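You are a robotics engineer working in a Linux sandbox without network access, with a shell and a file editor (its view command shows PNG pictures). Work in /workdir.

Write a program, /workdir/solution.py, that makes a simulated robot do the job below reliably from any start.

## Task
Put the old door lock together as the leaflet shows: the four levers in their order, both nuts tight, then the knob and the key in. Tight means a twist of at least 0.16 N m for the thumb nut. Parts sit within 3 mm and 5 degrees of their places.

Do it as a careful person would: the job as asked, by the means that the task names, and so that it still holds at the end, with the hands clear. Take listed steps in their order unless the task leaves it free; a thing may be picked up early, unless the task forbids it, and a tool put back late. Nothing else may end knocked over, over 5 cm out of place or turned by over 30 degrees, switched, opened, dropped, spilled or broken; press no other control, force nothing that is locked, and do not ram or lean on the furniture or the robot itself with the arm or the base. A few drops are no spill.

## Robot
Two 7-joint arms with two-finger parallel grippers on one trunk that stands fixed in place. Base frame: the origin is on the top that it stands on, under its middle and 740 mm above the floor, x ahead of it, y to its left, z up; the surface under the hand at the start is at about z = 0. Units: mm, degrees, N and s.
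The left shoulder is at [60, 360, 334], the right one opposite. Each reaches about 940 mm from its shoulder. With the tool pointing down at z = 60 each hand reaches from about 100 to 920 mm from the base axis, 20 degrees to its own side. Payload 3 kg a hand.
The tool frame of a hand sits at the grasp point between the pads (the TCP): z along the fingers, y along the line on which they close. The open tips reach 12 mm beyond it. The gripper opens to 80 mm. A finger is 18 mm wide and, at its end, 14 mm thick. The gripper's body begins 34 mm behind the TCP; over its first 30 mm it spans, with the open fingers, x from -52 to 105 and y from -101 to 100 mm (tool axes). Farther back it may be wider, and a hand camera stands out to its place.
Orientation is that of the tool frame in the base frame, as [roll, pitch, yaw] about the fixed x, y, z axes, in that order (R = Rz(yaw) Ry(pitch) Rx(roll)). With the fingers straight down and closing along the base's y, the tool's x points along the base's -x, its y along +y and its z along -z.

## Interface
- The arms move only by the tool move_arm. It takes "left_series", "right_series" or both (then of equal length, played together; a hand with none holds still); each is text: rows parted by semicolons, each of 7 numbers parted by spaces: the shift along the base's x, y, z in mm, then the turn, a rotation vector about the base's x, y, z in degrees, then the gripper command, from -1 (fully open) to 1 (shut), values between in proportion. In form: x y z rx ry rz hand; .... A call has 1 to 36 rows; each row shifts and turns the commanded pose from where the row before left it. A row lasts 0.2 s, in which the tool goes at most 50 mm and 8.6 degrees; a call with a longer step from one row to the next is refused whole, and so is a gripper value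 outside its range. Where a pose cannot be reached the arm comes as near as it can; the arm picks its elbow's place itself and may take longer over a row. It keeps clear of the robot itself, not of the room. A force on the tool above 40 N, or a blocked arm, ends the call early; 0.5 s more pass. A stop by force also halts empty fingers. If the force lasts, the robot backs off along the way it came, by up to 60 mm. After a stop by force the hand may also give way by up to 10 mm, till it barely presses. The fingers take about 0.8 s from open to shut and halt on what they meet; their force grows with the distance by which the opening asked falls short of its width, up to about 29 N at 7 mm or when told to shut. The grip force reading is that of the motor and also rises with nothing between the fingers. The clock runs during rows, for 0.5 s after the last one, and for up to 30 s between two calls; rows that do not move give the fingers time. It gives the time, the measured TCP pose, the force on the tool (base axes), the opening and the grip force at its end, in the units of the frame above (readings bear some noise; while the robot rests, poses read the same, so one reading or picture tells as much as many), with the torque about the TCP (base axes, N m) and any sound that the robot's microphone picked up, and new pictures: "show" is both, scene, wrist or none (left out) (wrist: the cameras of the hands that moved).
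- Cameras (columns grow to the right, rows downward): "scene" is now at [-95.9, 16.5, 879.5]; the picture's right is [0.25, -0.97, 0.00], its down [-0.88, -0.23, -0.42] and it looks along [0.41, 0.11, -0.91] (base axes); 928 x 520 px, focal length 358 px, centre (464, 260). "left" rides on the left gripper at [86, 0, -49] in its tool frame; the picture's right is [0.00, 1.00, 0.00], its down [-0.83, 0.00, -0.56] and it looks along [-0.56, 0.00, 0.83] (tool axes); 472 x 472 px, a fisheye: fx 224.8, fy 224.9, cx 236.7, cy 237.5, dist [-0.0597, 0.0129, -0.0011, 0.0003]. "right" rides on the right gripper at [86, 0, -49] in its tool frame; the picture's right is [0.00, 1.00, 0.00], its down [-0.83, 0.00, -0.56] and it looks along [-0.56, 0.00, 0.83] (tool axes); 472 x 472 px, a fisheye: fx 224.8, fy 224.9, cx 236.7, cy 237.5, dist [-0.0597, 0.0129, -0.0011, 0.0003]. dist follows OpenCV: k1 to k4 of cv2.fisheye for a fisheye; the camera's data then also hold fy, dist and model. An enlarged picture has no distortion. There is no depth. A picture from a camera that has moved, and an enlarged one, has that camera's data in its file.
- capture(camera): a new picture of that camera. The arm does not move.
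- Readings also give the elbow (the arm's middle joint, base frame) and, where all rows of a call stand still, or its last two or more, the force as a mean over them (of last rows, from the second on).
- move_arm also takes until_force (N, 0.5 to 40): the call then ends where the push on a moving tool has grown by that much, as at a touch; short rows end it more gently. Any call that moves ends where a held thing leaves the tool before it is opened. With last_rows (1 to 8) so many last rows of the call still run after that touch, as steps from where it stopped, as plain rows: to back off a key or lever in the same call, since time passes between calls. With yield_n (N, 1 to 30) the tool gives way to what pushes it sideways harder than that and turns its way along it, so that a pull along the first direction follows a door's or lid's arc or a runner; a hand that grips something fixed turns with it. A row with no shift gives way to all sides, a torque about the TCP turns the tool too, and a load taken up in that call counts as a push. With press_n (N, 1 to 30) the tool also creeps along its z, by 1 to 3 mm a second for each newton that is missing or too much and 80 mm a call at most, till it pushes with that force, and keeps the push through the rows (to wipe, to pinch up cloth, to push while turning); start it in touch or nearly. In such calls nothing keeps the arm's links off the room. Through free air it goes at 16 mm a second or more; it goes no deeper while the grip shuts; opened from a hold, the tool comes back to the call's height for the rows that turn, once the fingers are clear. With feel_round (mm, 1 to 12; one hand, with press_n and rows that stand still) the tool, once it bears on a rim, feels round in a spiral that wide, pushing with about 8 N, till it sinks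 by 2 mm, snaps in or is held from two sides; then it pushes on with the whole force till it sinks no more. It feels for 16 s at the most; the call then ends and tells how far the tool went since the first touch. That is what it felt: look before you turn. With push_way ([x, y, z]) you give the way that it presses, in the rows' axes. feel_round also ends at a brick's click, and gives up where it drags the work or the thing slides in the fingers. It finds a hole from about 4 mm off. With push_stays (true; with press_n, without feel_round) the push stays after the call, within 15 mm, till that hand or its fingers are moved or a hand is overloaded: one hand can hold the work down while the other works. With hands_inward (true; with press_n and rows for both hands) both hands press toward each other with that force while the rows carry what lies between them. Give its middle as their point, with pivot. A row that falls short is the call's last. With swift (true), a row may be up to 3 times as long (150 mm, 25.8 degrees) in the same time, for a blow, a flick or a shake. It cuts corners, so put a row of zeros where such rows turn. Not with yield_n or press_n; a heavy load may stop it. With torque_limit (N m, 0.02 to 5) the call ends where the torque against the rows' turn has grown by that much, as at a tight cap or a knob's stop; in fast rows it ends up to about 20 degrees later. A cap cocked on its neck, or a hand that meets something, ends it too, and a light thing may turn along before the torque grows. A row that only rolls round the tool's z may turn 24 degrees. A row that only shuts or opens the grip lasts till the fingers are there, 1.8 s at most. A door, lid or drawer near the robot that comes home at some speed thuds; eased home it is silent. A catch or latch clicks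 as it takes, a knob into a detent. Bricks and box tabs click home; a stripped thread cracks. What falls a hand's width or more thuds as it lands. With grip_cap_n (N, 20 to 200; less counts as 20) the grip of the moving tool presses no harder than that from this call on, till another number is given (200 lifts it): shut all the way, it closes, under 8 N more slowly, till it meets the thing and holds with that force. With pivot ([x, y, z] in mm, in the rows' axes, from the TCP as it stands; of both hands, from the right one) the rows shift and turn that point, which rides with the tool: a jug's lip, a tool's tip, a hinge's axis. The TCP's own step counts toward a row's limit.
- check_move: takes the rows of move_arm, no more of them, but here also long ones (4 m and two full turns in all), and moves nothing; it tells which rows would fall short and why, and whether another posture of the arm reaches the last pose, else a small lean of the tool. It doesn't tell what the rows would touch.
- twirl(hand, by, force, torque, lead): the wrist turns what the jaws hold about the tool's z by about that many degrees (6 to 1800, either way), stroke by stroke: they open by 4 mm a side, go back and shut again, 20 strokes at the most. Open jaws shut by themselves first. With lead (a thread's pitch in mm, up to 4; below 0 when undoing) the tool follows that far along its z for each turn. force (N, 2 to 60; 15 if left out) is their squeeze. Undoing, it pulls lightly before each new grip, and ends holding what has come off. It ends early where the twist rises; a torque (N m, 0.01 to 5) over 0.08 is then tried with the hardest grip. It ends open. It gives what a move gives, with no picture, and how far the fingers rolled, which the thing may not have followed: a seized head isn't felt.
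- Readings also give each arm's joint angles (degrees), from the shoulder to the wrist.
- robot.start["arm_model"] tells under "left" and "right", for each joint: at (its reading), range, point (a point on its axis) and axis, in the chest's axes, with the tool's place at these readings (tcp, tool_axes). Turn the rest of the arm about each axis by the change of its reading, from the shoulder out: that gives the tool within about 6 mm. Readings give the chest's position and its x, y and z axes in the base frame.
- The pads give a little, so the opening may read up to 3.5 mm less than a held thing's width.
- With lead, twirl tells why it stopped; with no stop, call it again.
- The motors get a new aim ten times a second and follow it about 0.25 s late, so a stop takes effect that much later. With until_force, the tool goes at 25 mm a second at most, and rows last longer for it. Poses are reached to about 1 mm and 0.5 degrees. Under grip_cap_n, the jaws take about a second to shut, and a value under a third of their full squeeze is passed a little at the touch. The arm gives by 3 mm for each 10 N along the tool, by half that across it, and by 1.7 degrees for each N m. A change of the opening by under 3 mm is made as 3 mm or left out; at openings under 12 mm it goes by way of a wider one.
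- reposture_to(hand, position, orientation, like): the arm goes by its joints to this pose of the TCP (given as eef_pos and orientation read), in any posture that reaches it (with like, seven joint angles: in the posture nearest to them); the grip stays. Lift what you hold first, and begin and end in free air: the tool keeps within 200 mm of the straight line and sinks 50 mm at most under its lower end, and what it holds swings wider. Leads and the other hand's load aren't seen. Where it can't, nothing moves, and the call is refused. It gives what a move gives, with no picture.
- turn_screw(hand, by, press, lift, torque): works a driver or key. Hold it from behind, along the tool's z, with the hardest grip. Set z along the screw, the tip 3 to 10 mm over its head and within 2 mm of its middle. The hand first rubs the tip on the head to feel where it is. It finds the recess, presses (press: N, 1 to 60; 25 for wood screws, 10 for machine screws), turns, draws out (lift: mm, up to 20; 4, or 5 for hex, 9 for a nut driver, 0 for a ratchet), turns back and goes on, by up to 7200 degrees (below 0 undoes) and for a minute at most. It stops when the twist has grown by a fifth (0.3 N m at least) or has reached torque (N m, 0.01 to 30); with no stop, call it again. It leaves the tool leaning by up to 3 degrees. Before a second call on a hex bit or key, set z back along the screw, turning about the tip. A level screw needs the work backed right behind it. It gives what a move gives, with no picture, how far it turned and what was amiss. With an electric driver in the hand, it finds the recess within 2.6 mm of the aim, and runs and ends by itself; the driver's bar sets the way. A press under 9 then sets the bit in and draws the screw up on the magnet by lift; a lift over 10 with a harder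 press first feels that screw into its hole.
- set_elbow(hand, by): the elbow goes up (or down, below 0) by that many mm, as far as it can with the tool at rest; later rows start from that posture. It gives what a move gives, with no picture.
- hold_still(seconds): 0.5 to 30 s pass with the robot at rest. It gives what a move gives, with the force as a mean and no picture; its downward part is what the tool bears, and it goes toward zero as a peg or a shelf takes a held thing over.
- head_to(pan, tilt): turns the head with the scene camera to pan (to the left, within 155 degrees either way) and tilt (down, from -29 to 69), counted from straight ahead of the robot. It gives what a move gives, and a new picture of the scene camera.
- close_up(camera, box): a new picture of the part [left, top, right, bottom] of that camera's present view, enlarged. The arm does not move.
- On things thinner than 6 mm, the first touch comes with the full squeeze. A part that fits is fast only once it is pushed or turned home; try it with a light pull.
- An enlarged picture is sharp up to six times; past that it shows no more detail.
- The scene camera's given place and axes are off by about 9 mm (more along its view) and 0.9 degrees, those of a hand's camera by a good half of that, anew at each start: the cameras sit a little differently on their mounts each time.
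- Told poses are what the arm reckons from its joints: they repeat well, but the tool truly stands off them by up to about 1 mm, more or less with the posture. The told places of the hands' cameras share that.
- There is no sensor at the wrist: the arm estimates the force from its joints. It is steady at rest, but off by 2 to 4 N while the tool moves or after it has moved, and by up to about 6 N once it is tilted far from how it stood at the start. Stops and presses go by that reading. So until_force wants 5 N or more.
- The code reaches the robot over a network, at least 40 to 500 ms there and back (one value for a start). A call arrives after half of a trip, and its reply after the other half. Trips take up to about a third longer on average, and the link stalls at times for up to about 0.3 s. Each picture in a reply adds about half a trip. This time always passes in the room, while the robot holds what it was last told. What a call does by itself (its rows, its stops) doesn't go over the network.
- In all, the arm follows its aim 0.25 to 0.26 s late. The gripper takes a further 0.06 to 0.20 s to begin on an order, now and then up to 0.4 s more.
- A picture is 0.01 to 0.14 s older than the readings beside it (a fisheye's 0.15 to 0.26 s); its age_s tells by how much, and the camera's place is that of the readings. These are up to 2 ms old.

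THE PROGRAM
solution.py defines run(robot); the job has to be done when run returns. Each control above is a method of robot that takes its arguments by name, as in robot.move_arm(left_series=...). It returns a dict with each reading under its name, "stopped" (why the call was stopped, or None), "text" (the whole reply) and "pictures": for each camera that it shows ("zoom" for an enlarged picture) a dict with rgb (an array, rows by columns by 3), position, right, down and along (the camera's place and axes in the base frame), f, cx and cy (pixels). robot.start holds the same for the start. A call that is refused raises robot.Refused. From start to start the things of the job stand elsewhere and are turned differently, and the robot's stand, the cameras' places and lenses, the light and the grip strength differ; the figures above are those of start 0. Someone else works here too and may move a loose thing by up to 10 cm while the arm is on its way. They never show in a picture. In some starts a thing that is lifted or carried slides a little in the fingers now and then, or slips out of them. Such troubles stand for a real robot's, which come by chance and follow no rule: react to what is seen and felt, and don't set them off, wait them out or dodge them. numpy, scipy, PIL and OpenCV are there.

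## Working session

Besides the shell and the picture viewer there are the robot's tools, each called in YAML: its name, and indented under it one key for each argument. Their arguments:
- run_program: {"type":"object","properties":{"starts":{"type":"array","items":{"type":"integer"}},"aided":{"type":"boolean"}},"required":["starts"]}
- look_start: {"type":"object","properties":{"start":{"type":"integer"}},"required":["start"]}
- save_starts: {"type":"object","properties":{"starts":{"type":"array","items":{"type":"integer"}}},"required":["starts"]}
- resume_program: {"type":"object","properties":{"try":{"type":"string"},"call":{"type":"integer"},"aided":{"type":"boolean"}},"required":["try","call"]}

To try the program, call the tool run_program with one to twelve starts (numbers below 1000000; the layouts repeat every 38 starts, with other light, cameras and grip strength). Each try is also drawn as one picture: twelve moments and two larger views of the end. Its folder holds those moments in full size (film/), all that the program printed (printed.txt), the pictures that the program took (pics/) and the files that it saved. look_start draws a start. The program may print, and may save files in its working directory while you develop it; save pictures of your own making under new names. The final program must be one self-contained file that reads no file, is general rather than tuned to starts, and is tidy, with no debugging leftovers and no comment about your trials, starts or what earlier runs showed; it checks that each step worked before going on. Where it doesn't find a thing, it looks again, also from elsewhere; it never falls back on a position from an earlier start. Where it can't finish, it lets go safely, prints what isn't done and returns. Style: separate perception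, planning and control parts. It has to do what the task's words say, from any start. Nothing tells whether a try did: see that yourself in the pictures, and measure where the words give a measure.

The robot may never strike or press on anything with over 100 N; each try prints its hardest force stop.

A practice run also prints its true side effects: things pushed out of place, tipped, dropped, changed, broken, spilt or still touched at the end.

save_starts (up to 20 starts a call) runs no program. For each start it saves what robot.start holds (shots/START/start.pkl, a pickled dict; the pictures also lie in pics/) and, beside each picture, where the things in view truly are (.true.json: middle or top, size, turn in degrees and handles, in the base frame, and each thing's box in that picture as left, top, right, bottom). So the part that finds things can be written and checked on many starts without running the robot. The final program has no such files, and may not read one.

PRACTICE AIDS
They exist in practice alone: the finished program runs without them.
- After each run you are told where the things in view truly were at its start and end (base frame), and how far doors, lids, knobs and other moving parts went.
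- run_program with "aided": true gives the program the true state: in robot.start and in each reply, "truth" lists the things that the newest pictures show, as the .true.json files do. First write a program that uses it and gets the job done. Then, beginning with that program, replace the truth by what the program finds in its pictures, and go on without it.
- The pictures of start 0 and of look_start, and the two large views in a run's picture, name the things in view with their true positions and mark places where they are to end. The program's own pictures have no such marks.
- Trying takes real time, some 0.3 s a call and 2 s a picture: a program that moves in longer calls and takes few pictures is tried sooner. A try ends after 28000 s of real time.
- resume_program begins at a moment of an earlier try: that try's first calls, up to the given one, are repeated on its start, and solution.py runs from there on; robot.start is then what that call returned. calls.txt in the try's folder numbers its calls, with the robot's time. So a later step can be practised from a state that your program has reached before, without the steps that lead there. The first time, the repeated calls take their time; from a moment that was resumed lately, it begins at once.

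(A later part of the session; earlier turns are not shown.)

```bash
cd /workdir; ls; wc -l src/*; grep -n "def is_seated" -A70 src/g_job.py
```

```text
build.py
c1.py
c2.py
c3.py
c4.py
c5.py
c6.py
c7.py
c8.py
devfit.py
devtail.py
drop.py
dv.py
ed.py
exp.py
exp_measure.py
fin.py
fz.py
hist.py
k1.py
kin.py
kn.py
kn2.py
lay.py
lc.sh
lg.sh
m1.py
m2.py
m3.py
m4.py
m5.py
mont.py
off.py
pics
resume.py
rp.sh
runs
shots
show.py
sm.sh
solution.py
src
start0
sv.py
t1.py
t2.py
t3.py
t4.py
t5.py
t6.py
tab.py
tr.py
why.py
x_key.py
x_nut.py
xlib.py
   132 src/a_head.py
   140 src/b_geo.py
   329 src/c_parts.py
   209 src/d2_scene.py
   539 src/d_see.py
   574 src/e_plan.py
   127 src/f_ctl.py
   693 src/g_job.py
  2743 total
666:    def is_seated(self, step, hand):
667-        """Whether a hand's camera shows a part in its place."""
668-        thing, believed = self.scene[step.name], self.scene[step.name].pose
669-        views = self.pictures(step, hand)
670-        if thing is not self.scene['cover']:
671-            self.lookout.sight_lock(views)
672-        seat = thing.pose = self.seat(step)
673-        pose = self.scene.track(thing, views, shift(*seat[:3, 3] + 8 * Z), (1.5, 1.5, 1.5, 3, 3, 3),
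674-                                ((2, 2, 3, 0, 0, 3), 0.8), ((2, 2, 0, 4, 4, 0), 0.8), ((2, 2, 0, 9, 9, 0), 1.5))
675-        thing.pose = believed if pose is None else pose
676-        return pose is not None and self.lies_within(step, 2.4, 4)
677-
678-    def check(self, step, hand=None):
679-        """Whether a part sits in its place, seen by the hand that brought it or else from other sides."""
680-        thing, views = self.scene[step.name], []
681-        along = self.seat(step)[:3, 1] if step.name == 'key' else None
682-        if hand and along is None and self.is_seated(step, hand):
683-            return True
684-        for slant in (20, 30) if along is None else (50, 40):
685-            views += self.lookout.views_of(thing.middle, 60, 230, [slant], views, along=along)
686-            if views and self.is_seated(step, views[-1].camera.hand):
687-                return True
688-        thing.inspected = False
689-        return False
690-
691-
692-def run(robot):
693-    Job(robot).run()
```

```bash
cd /workdir; cat src/g_job.py
```

```text
class Lookout:
    """Brings the hands and their cameras about and keeps the scene up to date."""
    STATIONS = ((300, 570, 450), (320, 170, 450)), ((480, 650, 430), (470, 370, 480), (180, 90, 420))

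    def __init__(self, body, scene, planner):
        self.body, self.scene, self.planner = body, scene, planner

    def travel(self, hand, tool, posture):
        """Brings a hand to a pose in free air, in about that posture."""
        if other_hand(hand) not in self.body.loads:
            self.park(other_hand(hand))
        with self.planner.attempt(hand, tool):
            (posture,), (reached,) = self.body.arms[hand].solve(tool[None], posture)
            if not reached:
                raise NoWay(f'the {hand} arm does not reach there')
            self._follow_route(hand, tool, posture)

    def park(self, hand):
        """Brings a hand out of the way, if it can get there."""
        tool, posture = self.planner.parks[hand]
        if norm(self.body.tool(hand)[:3, 3] - tool[:3, 3]) > 10:
            with contextlib.suppress(NoWay):
                self._follow_route(hand, tool, posture)

    def _follow_route(self, hand, tool, posture):
        for stop in self.planner.route(hand, posture)[:-1]:
            self.body.swing(hand, self.body.arms[hand].chain(stop)[0][0], stop)
        self.body.swing(hand, tool, posture)

    def survey(self, stations):
        """Views of the table from stations (x, how far aside, z), with each hand on its own side."""
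        views = []
        for hand, station in itertools.product(HANDS, stations):
            self.travel(hand, *self.planner.station(hand, *station))
            x, y = station[0], self.body.tool(hand)[1, 3]
            views.append(self.body.look(hand, raised(rectangle(x - 380, x + 400, y - 500, y + 500), 0), 0))
            for x0, y0 in itertools.product((x - 350, x + 10), (y - 400, y - 20)):
                views.append(self.body.look(hand, raised(rectangle(x0, x0 + 400, y0, y0 + 420), 0), 0))
        return views

    def views_of(self, point, reach, distance, slants, earlier=(), **options):
        """Views of all within reach of a point, each from another side."""
        views = []
        for slant in slants:
            for far in (distance, distance, distance + 70, distance + 140):
                with contextlib.suppress(NoWay):
                    hand, tool, posture = self.planner.viewpoint(point, far, [*earlier, *views], slant, **options)
                    self.travel(hand, tool, posture)
                    views.append(self.body.look(hand, point, reach))
                    break
        return views

    def view_of_pads(self, hand):
        self.body.set_opening(hand, 0)
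        view = self.body.look(hand, carry(self.body.tool(hand), SHUT_PADS.corners), 12)
        self.body.set_opening(hand, FULL_OPENING)
        return view

    def explore(self):
        """Finds the table, the leaflet and the case, corrects the cameras, and looks for all the rest."""
        scene, views = self.scene, []
        for hand in HANDS:
            self.body.rise(hand, max(420 - self.body.tool(hand)[2, 3], 0))
        for stations in self.STATIONS:
            if scene['leaflet'].pose is None or scene['case'].pose is None:
                views += self.survey(stations)
                scene.table = table_extent(views, [scene['robot']])
                log('table', scene.table)  #dev
                if self.discover(scene['leaflet'], views, scene.table):
                    scene.end_table_behind_leaflet()
                    self.discover(scene['case'], views, scene.table)
        if scene['case'].pose is None:
            raise Trouble('the leaflet or the lock case is not found')
        scene.calibrate([view for hand in HANDS for view in self.views_of(
            scene['case'].middle, 105, 250, (10, 35, 35, 35, 25), hands=[hand], turned=True)],
            [self.view_of_pads(hand) for hand in HANDS])
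        mark('calibrated')  #dev
        for thing in [scene['leaflet']] + scene.missing():
            self.discover(thing, views, scene.table)
        mark('explored')  #dev

    def discover(self, thing, views, area, any_way_up=False):
        """Searches the views for a thing and looks closely at the likely places; tells whether it is found."""
        tried = []
        for found in self.scene.candidates(thing, views, area, any_way_up):
            for score, pose in sorted(found, key=lambda item: -item[0])[:3]:
                middle = carry(pose, thing.shape.middle)
                log('candidate', thing.name, score, pose)  #dev
                if score > LIKELY and all(norm(middle - place) > 25 for place in tried):
                    tried.append(middle)
                    self.scene.put(thing, pose)
                    if not thing.kind.loose or self.inspect(thing):
                        return True
        thing.pose = None
        return False

    def inspect(self, thing):
        """Looks closely at a thing from two sides; tells whether it is there."""
        reach = thing.shape.radius + 18
        views = self.views_of(thing.middle, reach, max(220, 2 * reach), (20, 30))
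        thing.inspected = bool(views) and self.scene.refine(thing, views) > SEEN
        return thing.inspected

    def locate(self, thing):
        """Makes sure where a thing is: near its last place, or anywhere; tells whether it is found."""
        if thing.pose is not None:
            if thing.inspected or (thing.corners[:, 2].min() < 45 and self.inspect(thing)):
                return True
            place, thing.pose = thing.middle * [1, 1, 0], None
            if self.discover(thing, self.views_of(place, 170, 330, (10, 25)), area_round(place, 190), True):
                return True
        return any(self.discover(thing, self.survey(stations), self.scene.table) for stations in self.STATIONS)

    def reconsider(self, thing):
        """Looks over the whole table again for a thing away from the lock, which may have been mistaken."""
        believed = thing.pose
        if believed is not None and norm(thing.middle - self.scene['case'].middle) > 100:
            thing.pose = None
            if not self.discover(thing, self.survey(self.STATIONS[0]), self.scene.table):
                thing.pose = believed

    def confirm(self, hand, thing):
        """Checks from where a hand is that a thing has not moved by much, and notes just where it is."""
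        view = self.body.look(hand, thing.corners, 10)
        if other_hand(hand) in self.body.loads:
            return self.confirm_offered(view, other_hand(hand))
        height, tilt = (0.02, 0.02) if thing.kind.rested(thing.pose) is not thing.pose else (0.5, 1.0)
        pose = self.scene.track(thing, [view], shift(*thing.middle), (3, 3, height, tilt, tilt, 4),
                                ((4, 4, 0, 0, 0, 5), 0.8))
        thing.inspected = pose is not None and np.max(norm(carry(pose, thing.shape.corners) - thing.corners)) < 6
        if thing.inspected:
            thing.pose = pose
        return thing.inspected

    def confirm_offered(self, view, giver):
        """Notes where a thing is that one hand holds out, as the other one sees it; tells whether it shows."""
        thing = self.body.loads[giver][0]
        own = self.body.look(giver, thing.corners, 8)
        own.blinds, view.blinds = (own.blinds + view.blinds,) * 2
        self.regard(giver, [own, view])
        pose = self.scene.track(thing, [view], shift(*thing.middle), (1.5, 1.5, 1.5, 1.5, 1.5, 1.5),
                                ((2, 2, 2, 0, 0, 0), 0.6), ((5, 5, 5, 4, 4, 4), 1.4))
        if pose is not None:
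            thing.pose = pose
            self.body.bear(giver, thing)
        return pose is not None

    def regard(self, hand, views=()):
        """Measures how a held thing sits in the fingers. Views of the key on edge do not tell that."""
        thing = self.body.loads[hand][0]
        eyes = [view.eye for view in views] or [(self.body.tool(hand) @ self.body.cameras[hand].mount)[:3, 3]]
        if thing is self.scene['key'] and np.abs(unit(eyes - thing.middle) @ thing.pose[:3, 1]).max() < 0.25:
            return
        views = views or [self.body.look(hand, thing.corners, 8)]
        pose = self.scene.track(thing, views, self.body.tool(hand), (2, 0.5, 2, 1, 6, 2), ((2, 0, 2, 0, 5, 3), 0.6),
                                ((8, 0, 8, 0, 20, 10), 1.6), ((16, 0, 16, 0, 70, 0), 4.0))
        thing.pose = self.scene.right_way_round(thing, thing.pose if pose is None else pose, views)
        self.body.bear(hand, thing)

    def side_views(self, hand):
        """The other hand's view of a key or knob that is held over the lock, whose lower end the holding
        hand sees badly. It is placed so that it shows the lock where the holding hand sees it."""
        thing, tool = self.body.loads[hand][0], self.body.tool(hand)
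        views = self.views_of(carry(thing.pose, 5 * Z), 75, 260, [55], hands=[other_hand(hand)],
                              along=thing.pose[:3, 1] if thing is self.scene['key'] else None)
        for view in views:
            view.blinds.append((gripper_shape(round(self.body.opening(hand))), tool))
            view.tool = inverse(self.scene.lock_offset([view])) @ view.tool
        return views

    def sight_lock(self, views):
        """Measures where the lock is as a hand sees it in the posture that it has now; tells whether it shows."""
        offset = self.scene.lock_offset(views)
        self.scene.put(self.scene['case'], offset @ self.scene['case'].pose)
        return not np.array_equal(offset, np.eye(4))

    def sight_lock_past(self, hold):
        """The same from beside the lock, for a hand whose load would hide it from above."""
        for tool in self.planner.lookouts_past(hold):
            self.travel(hold.hand, tool, hold.posture)
            if self.sight_lock([self.body.look(hold.hand, self.scene['case'].corners, 6)]):
                break

    def cover_is_propped(self):
        """Whether the follower has come out of the cover's hole, so that it holds the cover up."""
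        views = self.views_of(carry(self.scene['cover'].pose, [*KNOB_WAY, 0]), 70, 220, [0])
        return bool(views) and self.sight_lock(views) and self.scene.follower_is_askew(views)

    def place_is_free(self, hand, thing, pose):
        """Whether bare wood shows where a held thing is to be laid."""
        spots = carry(pose, thinned(thing.shape.cloud, 60))[:, None] * [1, 1, 0] + lattice((-15, 15), (-15, 15), [0])
        spots = spots.reshape(-1, 3)
        view = self.body.look(hand, spots, 10)
        spots = spots[view.shows(spots, [thing])]
        odd = spots[view.look_up(view.colours['wood'], view.project(spots)[0]) < 0.2]
        log('place', len(odd), len(spots))  #dev
        if len(odd) > 0.08 * len(spots):
            self.scene.cluttered = np.concatenate([self.scene.cluttered, odd])
        return len(odd) <= 0.08 * len(spots)


class Handler:
    """Takes things, hands them over, lays them down and lets go of them."""

    def __init__(self, lookout):
        self.lookout, self.body, self.scene, self.planner = lookout, lookout.body, lookout.scene, lookout.planner

    def approach(self, thing, hold, opening):
        """Brings the open fingers round a hold, looking at the thing twice on the way in."""
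        hand = hold.hand
        self.lookout.travel(hand, thing.pose @ hold.grip @ shift(z=-STANDOFF), hold.posture)
        self.body.set_opening(hand, opening)
        for gap in (22, 0):
            with self.planner.attempt(hand, self.body.tool(hand)):
                if not self.lookout.confirm(hand, thing):
                    raise Trouble(f'the {thing.name} is no longer where it was')
            goal = thing.pose @ hold.grip @ shift(z=-gap)
            if not gap:
                self.body.settle(hand, goal @ shift(z=-20), np.zeros(3), 0.5)
            touched = self.body.feel_to(hand, goal, 4.5 if gap else 2.5)
            log('approach', gap, touched, step_between(goal, self.body.tool(hand)))  #dev
            with self.planner.attempt(hand, goal):
                if norm(self.body.tool(hand)[:3, 3] - goal[:3, 3]) > 2.5:
                    raise Trouble(f'the fingers do not get to the {thing.name}')
        if not touched and is_shallow(thing, hold):
            self.body.feel_to(hand, shift(z=-2.5) @ goal, 0.8, 5)
            log('deeper', step_between(goal, self.body.tool(hand)))  #dev
        thing.inspected = False

    def take(self, thing, hold, spare):
        """Grips a thing by a hold."""
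        hand, opening = hold.hand, np.clip(hold.width + 2 * spare, 12, FULL_OPENING)
        self.approach(thing, hold, opening)
        self.body.set_opening(hand, 0)
        log('gap', self.body.opening(hand), hold.width)  #dev
        with self.planner.attempt(hand, self.body.tool(hand)):
            if not max(hold.width - 4.5, 0.8) < self.body.opening(hand) < hold.width + 2:
                self.body.set_opening(hand, opening)
                raise Trouble(f'the fingers did not close on the {thing.name} as they should')
        for neighbour in self.scene.neighbours(thing, 4):
            neighbour.inspected = False
        thing.pose = self.body.tool(hand) @ inverse(hold.grip)
        self.body.bear(hand, thing)

    def centre(self, hold, spare):
        """Narrows the fingers round a hold without gripping, which nudges what is between them to their middle."""
        hand, tool = hold.hand, hold.pose @ hold.grip
        self.lookout.travel(hand, tool @ shift(z=-STANDOFF), hold.posture)
        self.body.set_opening(hand, hold.width + 2 * spare)
        if not self.body.feel_to(hand, tool):
            self.body.settle(hand, tool, np.zeros(3), 0.6)
            self.body.set_opening(hand, hold.width + 2.6)
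            self.body.set_opening(hand, hold.width + 2 * spare)
        self.body.glide(hand, tool @ shift(z=-STANDOFF), 15)

    def push(self, thing, push):
        """Pushes a thing along the table with the finger tips."""
        hand = push.hand
        log('PUSH', thing.name, push.tool, push.way)  #dev
        self.lookout.travel(hand, push.tool @ shift(z=-STANDOFF), push.posture)
        self.body.set_opening(hand, 0)
        with self.planner.attempt(hand, push.tool):
            if not self.lookout.confirm(hand, thing):
                raise Trouble(f'the {thing.name} is no longer where it was')
            self.body.feel_to(hand, push.tool)
            if norm(self.body.tool(hand)[:3, 3] - push.tool[:3, 3]) > 2.5:
                raise Trouble(f'the fingers do not get behind the {thing.name}')
        self.body.feel_to(hand, shift(*push.way) @ push.tool, force=10)
        thing.pose = shift(*self.body.tool(hand)[:2, 3] - push.tool[:2, 3]) @ thing.pose
        thing.inspected, thing.fallen = False, True
        self.body.glide(hand, shift(*-5 * unit(push.way)) @ self.body.tool(hand))
        self.body.glide(hand, self.body.tool(hand) @ shift(z=-STANDOFF), 15)
        self.body.set_opening(hand, 30)
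< truncated lines 274-390 >
...o_do[0].name.endswith(('nut', 'knob')) and reopenings and self.lookout.cover_is_propped():
                    reopenings -= 1
                    self.reopen()
                if self.to_do[0].name == 'cover':
                    self.review(('black lever', 'follower'))
                self.do(self.to_do[0])
                self.to_do.pop(0)
        except Exception as trouble:
            log('STOPPED', trouble, '' if isinstance(trouble, Trouble) else __import__('traceback').format_exc())  #dev
            print(f'Stopped, because {trouble}. Not done: {", ".join(step.name for step in self.to_do)}.')
        self.handler.retire()

    def do(self, step):
        self.persist(self.advance, step)
        self.scene.lock.append(self.scene[step.name])

    def reopen(self):
        """Takes off the cover and what came after it."""
        while self.to_do[0].name != 'cover':
            self.to_do.insert(0, STEPS[-len(self.to_do) - 1])
            self.scene.lock.remove(self.scene[self.to_do[0].name])
            self.persist(self.take_off, self.to_do[0])

    def persist(self, action, step):
        """Repeats an action for a step till it tells that it is done, also where something goes wrong."""
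        thing, reason = self.scene[step.name], 'it could not be gripped as needed'
        for count in range(1, 25):
            try:
                if self.body.loads:
                    raise Trouble('what a hand holds cannot be laid down')
                if count % 5 == 0:
                    self.lookout.reconsider(thing)
                self.find(thing)
                if action(step):
                    return
            except Lost:
                raise
            except Exception as trouble:
                log('TROUBLE', trouble, '' if isinstance(trouble, Trouble) else __import__('traceback').format_exc())  #dev
                reason, thing.inspected = trouble, False
                self.handler.recover()
        raise Trouble(f'the {thing.name} does not come to its place ({reason})')

    def advance(self, step):
        """Does the next thing that a step needs; tells whether its part then sits in its place."""
        thing = self.scene[step.name]
        if 'nut' in step.name and self.lies_within(step, 7, 8):
            self.screw_down(step, hand := self.grip_in_lock(thing))
            self.body.rise(hand, 45)
        elif self.lies_within(step, 6, 8) and self.check(step):
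            return True
        else:
            hand = self.move(thing, step)
        if hand is None:
            return False
        if step.name == 'key':
            return self.straighten(step)
        return self.check(step, hand) and (step.name != 'latch' or self.slide_home(step))

    def take_off(self, step):
        """Does the next thing that the undoing of a step needs; tells whether its part is off the lock."""
        thing = self.scene[step.name]
        if not self.lies_within(step, 20, 30):
            return True
        if 'nut' in step.name:
            self.unscrew(thing, self.grip_in_lock(thing))
            self.handler.recover()
        else:
            self.move(thing)
        return False

    def review(self, names):
        """Looks again at parts that later ones may have nudged, and puts them right if need be."""
        for step in STEPS:
            if step.name in names and not self.check(step):
                self.scene.lock.remove(self.scene[step.name])
                self.do(step)

    def find(self, thing):
        """Locates a thing; if it does not show, things that lie on others are laid aside first."""
        while not self.lookout.locate(thing):
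            on_top = [other for other in self.scene.others(*self.scene.lock)
                      if other.name in ('dead bolt', 'latch', 'cover') and other.corners[:, 2].max() > 26]
            if not on_top:
                raise Lost(f'the {thing.name} is not found')
            self.find(on_top[0])
            self.move(on_top[0])

    def seats(self, step):
        """The poses in which a part counts as in its place."""
        return self.scene[step.base].pose @ step.seat @ self.scene[step.name].kind.twins

    def seat(self, step):
        """The one of these poses that is turned most nearly as the part is."""
        seats = self.seats(step)
        return seats[turn_between(seats, self.scene[step.name].pose).argmin()]

    def lies_within(self, step, distance, angle):
        """Whether a part is thought to be that near to its seat."""
        thing, seat = self.scene[step.name], self.seat(step)
        miss = step_between(seat @ shift(*thing.shape.middle), thing.pose @ shift(*thing.shape.middle))
        log('sits?', step.name, miss)  #dev
        return norm(miss[:3]) < distance and norm(miss[3:5] if 'nut' in step.name else miss[3:]) < angle

    def move(self, thing, step=None):
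        """Takes a thing and brings it to its seat, or else a step nearer to it; with no step it is laid aside.
        Gives the hand, if it let go of the thing at its seat."""
        seats = shift(z=step.drop) @ self.seats(step) if step else None
        slant = 4 if 'nut' in thing.name else 20 if thing.name == 'knob' else 50
        hand = self.pick_up(thing, seats, slant)
        if hand is None:
            return None
        self.handler.lift(hand)
        for _ in range(4):
            plan = self.planner.plan(thing, [self.handler.hold(hand)], seats, slant + 3, least=-1)
            log('then', plan.where, plan.hold.grip, plan.hold.pose)  #dev
            if plan.where == 'seat':
                if self.insert(step, plan.hold):
                    return hand
            elif plan.where == 'hand':
                self.handler.hand_over(plan.hold, plan.then)
                hand = plan.then.hand
            elif self.handler.lay_down(plan.hold):
                return None
        raise Trouble(f'there is no place for the {thing.name}')

    def pick_up(self, thing, seats, slant):
        """Grips a thing as suits its way to the seats and gives the hand; or only makes it easier to get at."""
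        takes, spare = self.planner.takes(thing)
        in_the_way = self.scene.burdens(thing) or ([] if takes or seats is None else self.planner.blockers(thing))
        if in_the_way:
            log('in the way', in_the_way[0].name)  #dev
            self.find(in_the_way[0])
            self.move(in_the_way[0])
        elif not takes:
            self.handler.push(thing, self.planner.push(thing))
        else:
            plan = self.planner.plan(thing, takes, seats, slant)
            hold = plan.hold.before
            log('plan', thing.name, plan.where, hold.hand, hold.grip, hold.cost, plan.hold.cost, hold.posture, plan.hold.posture)  #dev
            self.handler.take(thing, hold, spare)
            return hold.hand
        return None

    def pictures(self, step, hand):
        """A view of a part and the whole lock, and a close one of where they meet."""
        thing, focus = self.scene[step.name], np.array(step.focus, float)
        meeting = np.concatenate([carry(thing.pose, focus), carry(shift(z=step.entry) @ self.seat(step), focus[:1])])
        return [self.body.look(hand, np.concatenate([thing.corners, self.scene['case'].corners]), 4),
                self.body.look(hand, meeting, 16)]

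    def aim(self, step, hand):
        """The tool pose that brings a held part to its seat, by what the hand's camera sees now."""
        views = self.pictures(step, hand)
        if step.name != 'cover':
            self.lookout.sight_lock(views)
        self.lookout.regard(hand, views + (self.lookout.side_views(hand) if step.name in ('knob', 'key') else []))
        thing, grip = self.body.loads[hand]
        seat = self.seat(step)
        if 'nut' in step.name:
            seat = seat @ yaw(heading(inverse(seat) @ thing.pose))
        return seat @ grip

    def insert(self, step, hold):
        """Lowers a held part into its seat and lets go; tells whether it did, or found it held otherwise."""
        hand, thing, body = hold.hand, self.scene[step.name], self.body
        if step.name == 'cover':
            self.lookout.sight_lock_past(hold)
        self.lookout.travel(hand, shift(z=STANDOFF) @ hold.pose @ hold.grip, hold.posture)
        goal = self.aim(step, hand)
        if turn_between(goal, body.tool(hand)) > body.SMALL_TURN - 3:
            return False
        body.feel_to(hand, shift(z=step.entry + 9) @ goal)
        for _ in range(5):
            goal = self.aim(step, hand)
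            point = carry(inverse(body.loads[hand][1]), np.array(step.focus[0], float))
            log('aim', step_between(body.tool(hand), goal), 'grip', body.loads[hand][1])  #dev
            body.settle(hand, shift(z=step.entry + 2.5) @ goal, point, 0.3)
            log('settled', step_between(body.tool(hand), goal))  #dev
            mark('hover ' + step.name)  #dev
            if self.press_home(step, hand, goal):
                break
            body.rise(hand, goal[2, 3] + step.entry + 9 - body.tool(hand)[2, 3])
        else:
            raise Trouble(f'the {thing.name} does not go in')
        if step.name == 'knob':
            self.turn_square(hand)
        if 'nut' in step.name:
            self.screw_down(step, hand)
        else:
            self.handler.release(hand, SEAT_SPARE)
        thing.pose = self.seat(step)
        body.rise(hand, 45)
        return True

    def press_home(self, step, hand, goal):
        """Feels the held part down to its seat; tells whether it got there."""
        def is_home():
            return self.body.tool(hand)[2, 3] - goal[2, 3] < step.home

        self.body.feel_to(hand, shift(z=step.drop - 0.8) @ goal, 1.5)
        log('press', step_between(goal, self.body.tool(hand)), self.body.state[hand + '_contact_force'])  #dev
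        if not is_home():
            self.body.feel_round(hand, 3, 8)
            log('felt', step_between(goal, self.body.tool(hand)), self.body.state[hand + '_contact_force'])  #dev
        return is_home()

    def turn_square(self, hand):
        """Turns the seated knob till the follower, which goes with it, stands square to the case."""
        follower, square = self.scene['follower'], self.scene.square_follower
        angle, tool = (heading(inverse(square) @ follower.pose) + 90) % 180 - 90, self.body.tool(hand)
        for turn in (angle / 2, angle + np.clip(angle, -SPINDLE_PLAY, SPINDLE_PLAY), angle) if abs(angle) > 1 else ():
            self.body.feel_to(hand, square @ yaw(-turn) @ inverse(square) @ tool)
        follower.pose = square

    def grip_in_lock(self, thing, spare=TABLE_SPARE, slant=10):
        """Grips a part where it sits; gives the hand."""
        holds = self.planner.holds(thing, thing.pose[None], self.planner.offers(thing), spare, slant=slant)[0]
        if not holds:
            raise Trouble(f'there is no way to grip the {thing.name}')
        self.handler.take(thing, holds[0], spare)
        return holds[0].hand

    def slide_home(self, step):
        """Moves the latch, which is free to slide, well to the middle of its place; tells whether it sits."""
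        latch = self.scene[step.name]
        for _ in range(2):
            seat = self.seat(step)
            miss = (inverse(seat) @ latch.pose)[0, 3]
            log('latch miss', miss)  #dev
            if abs(miss) < 1.0:
                break
            latch.pose = seat @ shift(miss)
            hand = self.grip_in_lock(latch, SEAT_SPARE, 35)
            self.body.settle(hand, shift(*-miss * seat[:3, 0]) @ self.body.tool(hand), np.zeros(3), 0.3)
            self.handler.release(hand, SEAT_SPARE)
            self.body.rise(hand, 45)
            if not self.check(step, hand):
                return False
        return True

    def unscrew(self, nut, hand):
        """Turns a nut up its stud; if it comes off, it stays in the hand."""
        height = self.body.tool(hand)[2, 3]
        for _ in range(3):
            self.body.twirl(hand, -1440, 0.6, -THREAD_PITCH)
            if self.body.opening(hand) < nut.kind.sites[0].width + 2:
                self.body.set_opening(hand, 0)
                nut.pose = shift(z=self.body.tool(hand)[2, 3] - height) @ nut.pose
                self.body.bear(hand, nut)
                self.handler.lift(hand)
                break

    def screw_down(self, step, hand):
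        """Turns a nut down its stud till it is tight; where the fingers slide on it, a lesser twist has to show."""
        for by, torque in ((720, 0.25),) * 5 + ((90, 0.21), (90, 0.18)):
            if self.body.twirl(hand, by, torque, THREAD_PITCH):
                return
            deep = shift(*carry(self.seat(step), (FINGER_TIP + 4) * Z)) @ yaw(heading(self.body.tool(hand))) @ roll(180)
            self.body.feel_to(hand, deep, 2)
        raise Trouble(f'the {step.name} does not get tight')

    def straighten(self, step):
        """Stands the key upright if it leans in the keyhole, by centring its ring both ways; tells whether it sits."""
        key = self.scene[step.name]
        for leeway in (1.7, 1.9, 2.1, 2.4, 2.4):
            if self.check(step) and self.lies_within(step, leeway, 4):
                return True
            key.pose = self.seat(step)
            for across in (Y, X):
                offers = [offer for offer in self.planner.offers(key)
                          if offer.grip[2, 3] > 60 and abs(offer.grip[:3, 1] @ across) > 0.9]
                for hold in self.planner.holds(key, key.pose[None], offers, 11, slant=20)[0][:1]:
                    self.handler.centre(hold, 11)
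        return self.check(step)

    def is_seated(self, step, hand):
        """Whether a hand's camera shows a part in its place."""
        thing, believed = self.scene[step.name], self.scene[step.name].pose
        views = self.pictures(step, hand)
        if thing is not self.scene['cover']:
            self.lookout.sight_lock(views)
        seat = thing.pose = self.seat(step)
        pose = self.scene.track(thing, views, shift(*seat[:3, 3] + 8 * Z), (1.5, 1.5, 1.5, 3, 3, 3),
                                ((2, 2, 3, 0, 0, 3), 0.8), ((2, 2, 0, 4, 4, 0), 0.8), ((2, 2, 0, 9, 9, 0), 1.5))
        thing.pose = believed if pose is None else pose
        return pose is not None and self.lies_within(step, 2.4, 4)

    def check(self, step, hand=None):
        """Whether a part sits in its place, seen by the hand that brought it or else from other sides."""
        thing, views = self.scene[step.name], []
        along = self.seat(step)[:3, 1] if step.name == 'key' else None
        if hand and along is None and self.is_seated(step, hand):
            return True
        for slant in (20, 30) if along is None else (50, 40):
            views += self.lookout.views_of(thing.middle, 60, 230, [slant], views, along=along)
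            if views and self.is_seated(step, views[-1].camera.hand):
                return True
        thing.inspected = False
        return False


def run(robot):
    Job(robot).run()
```

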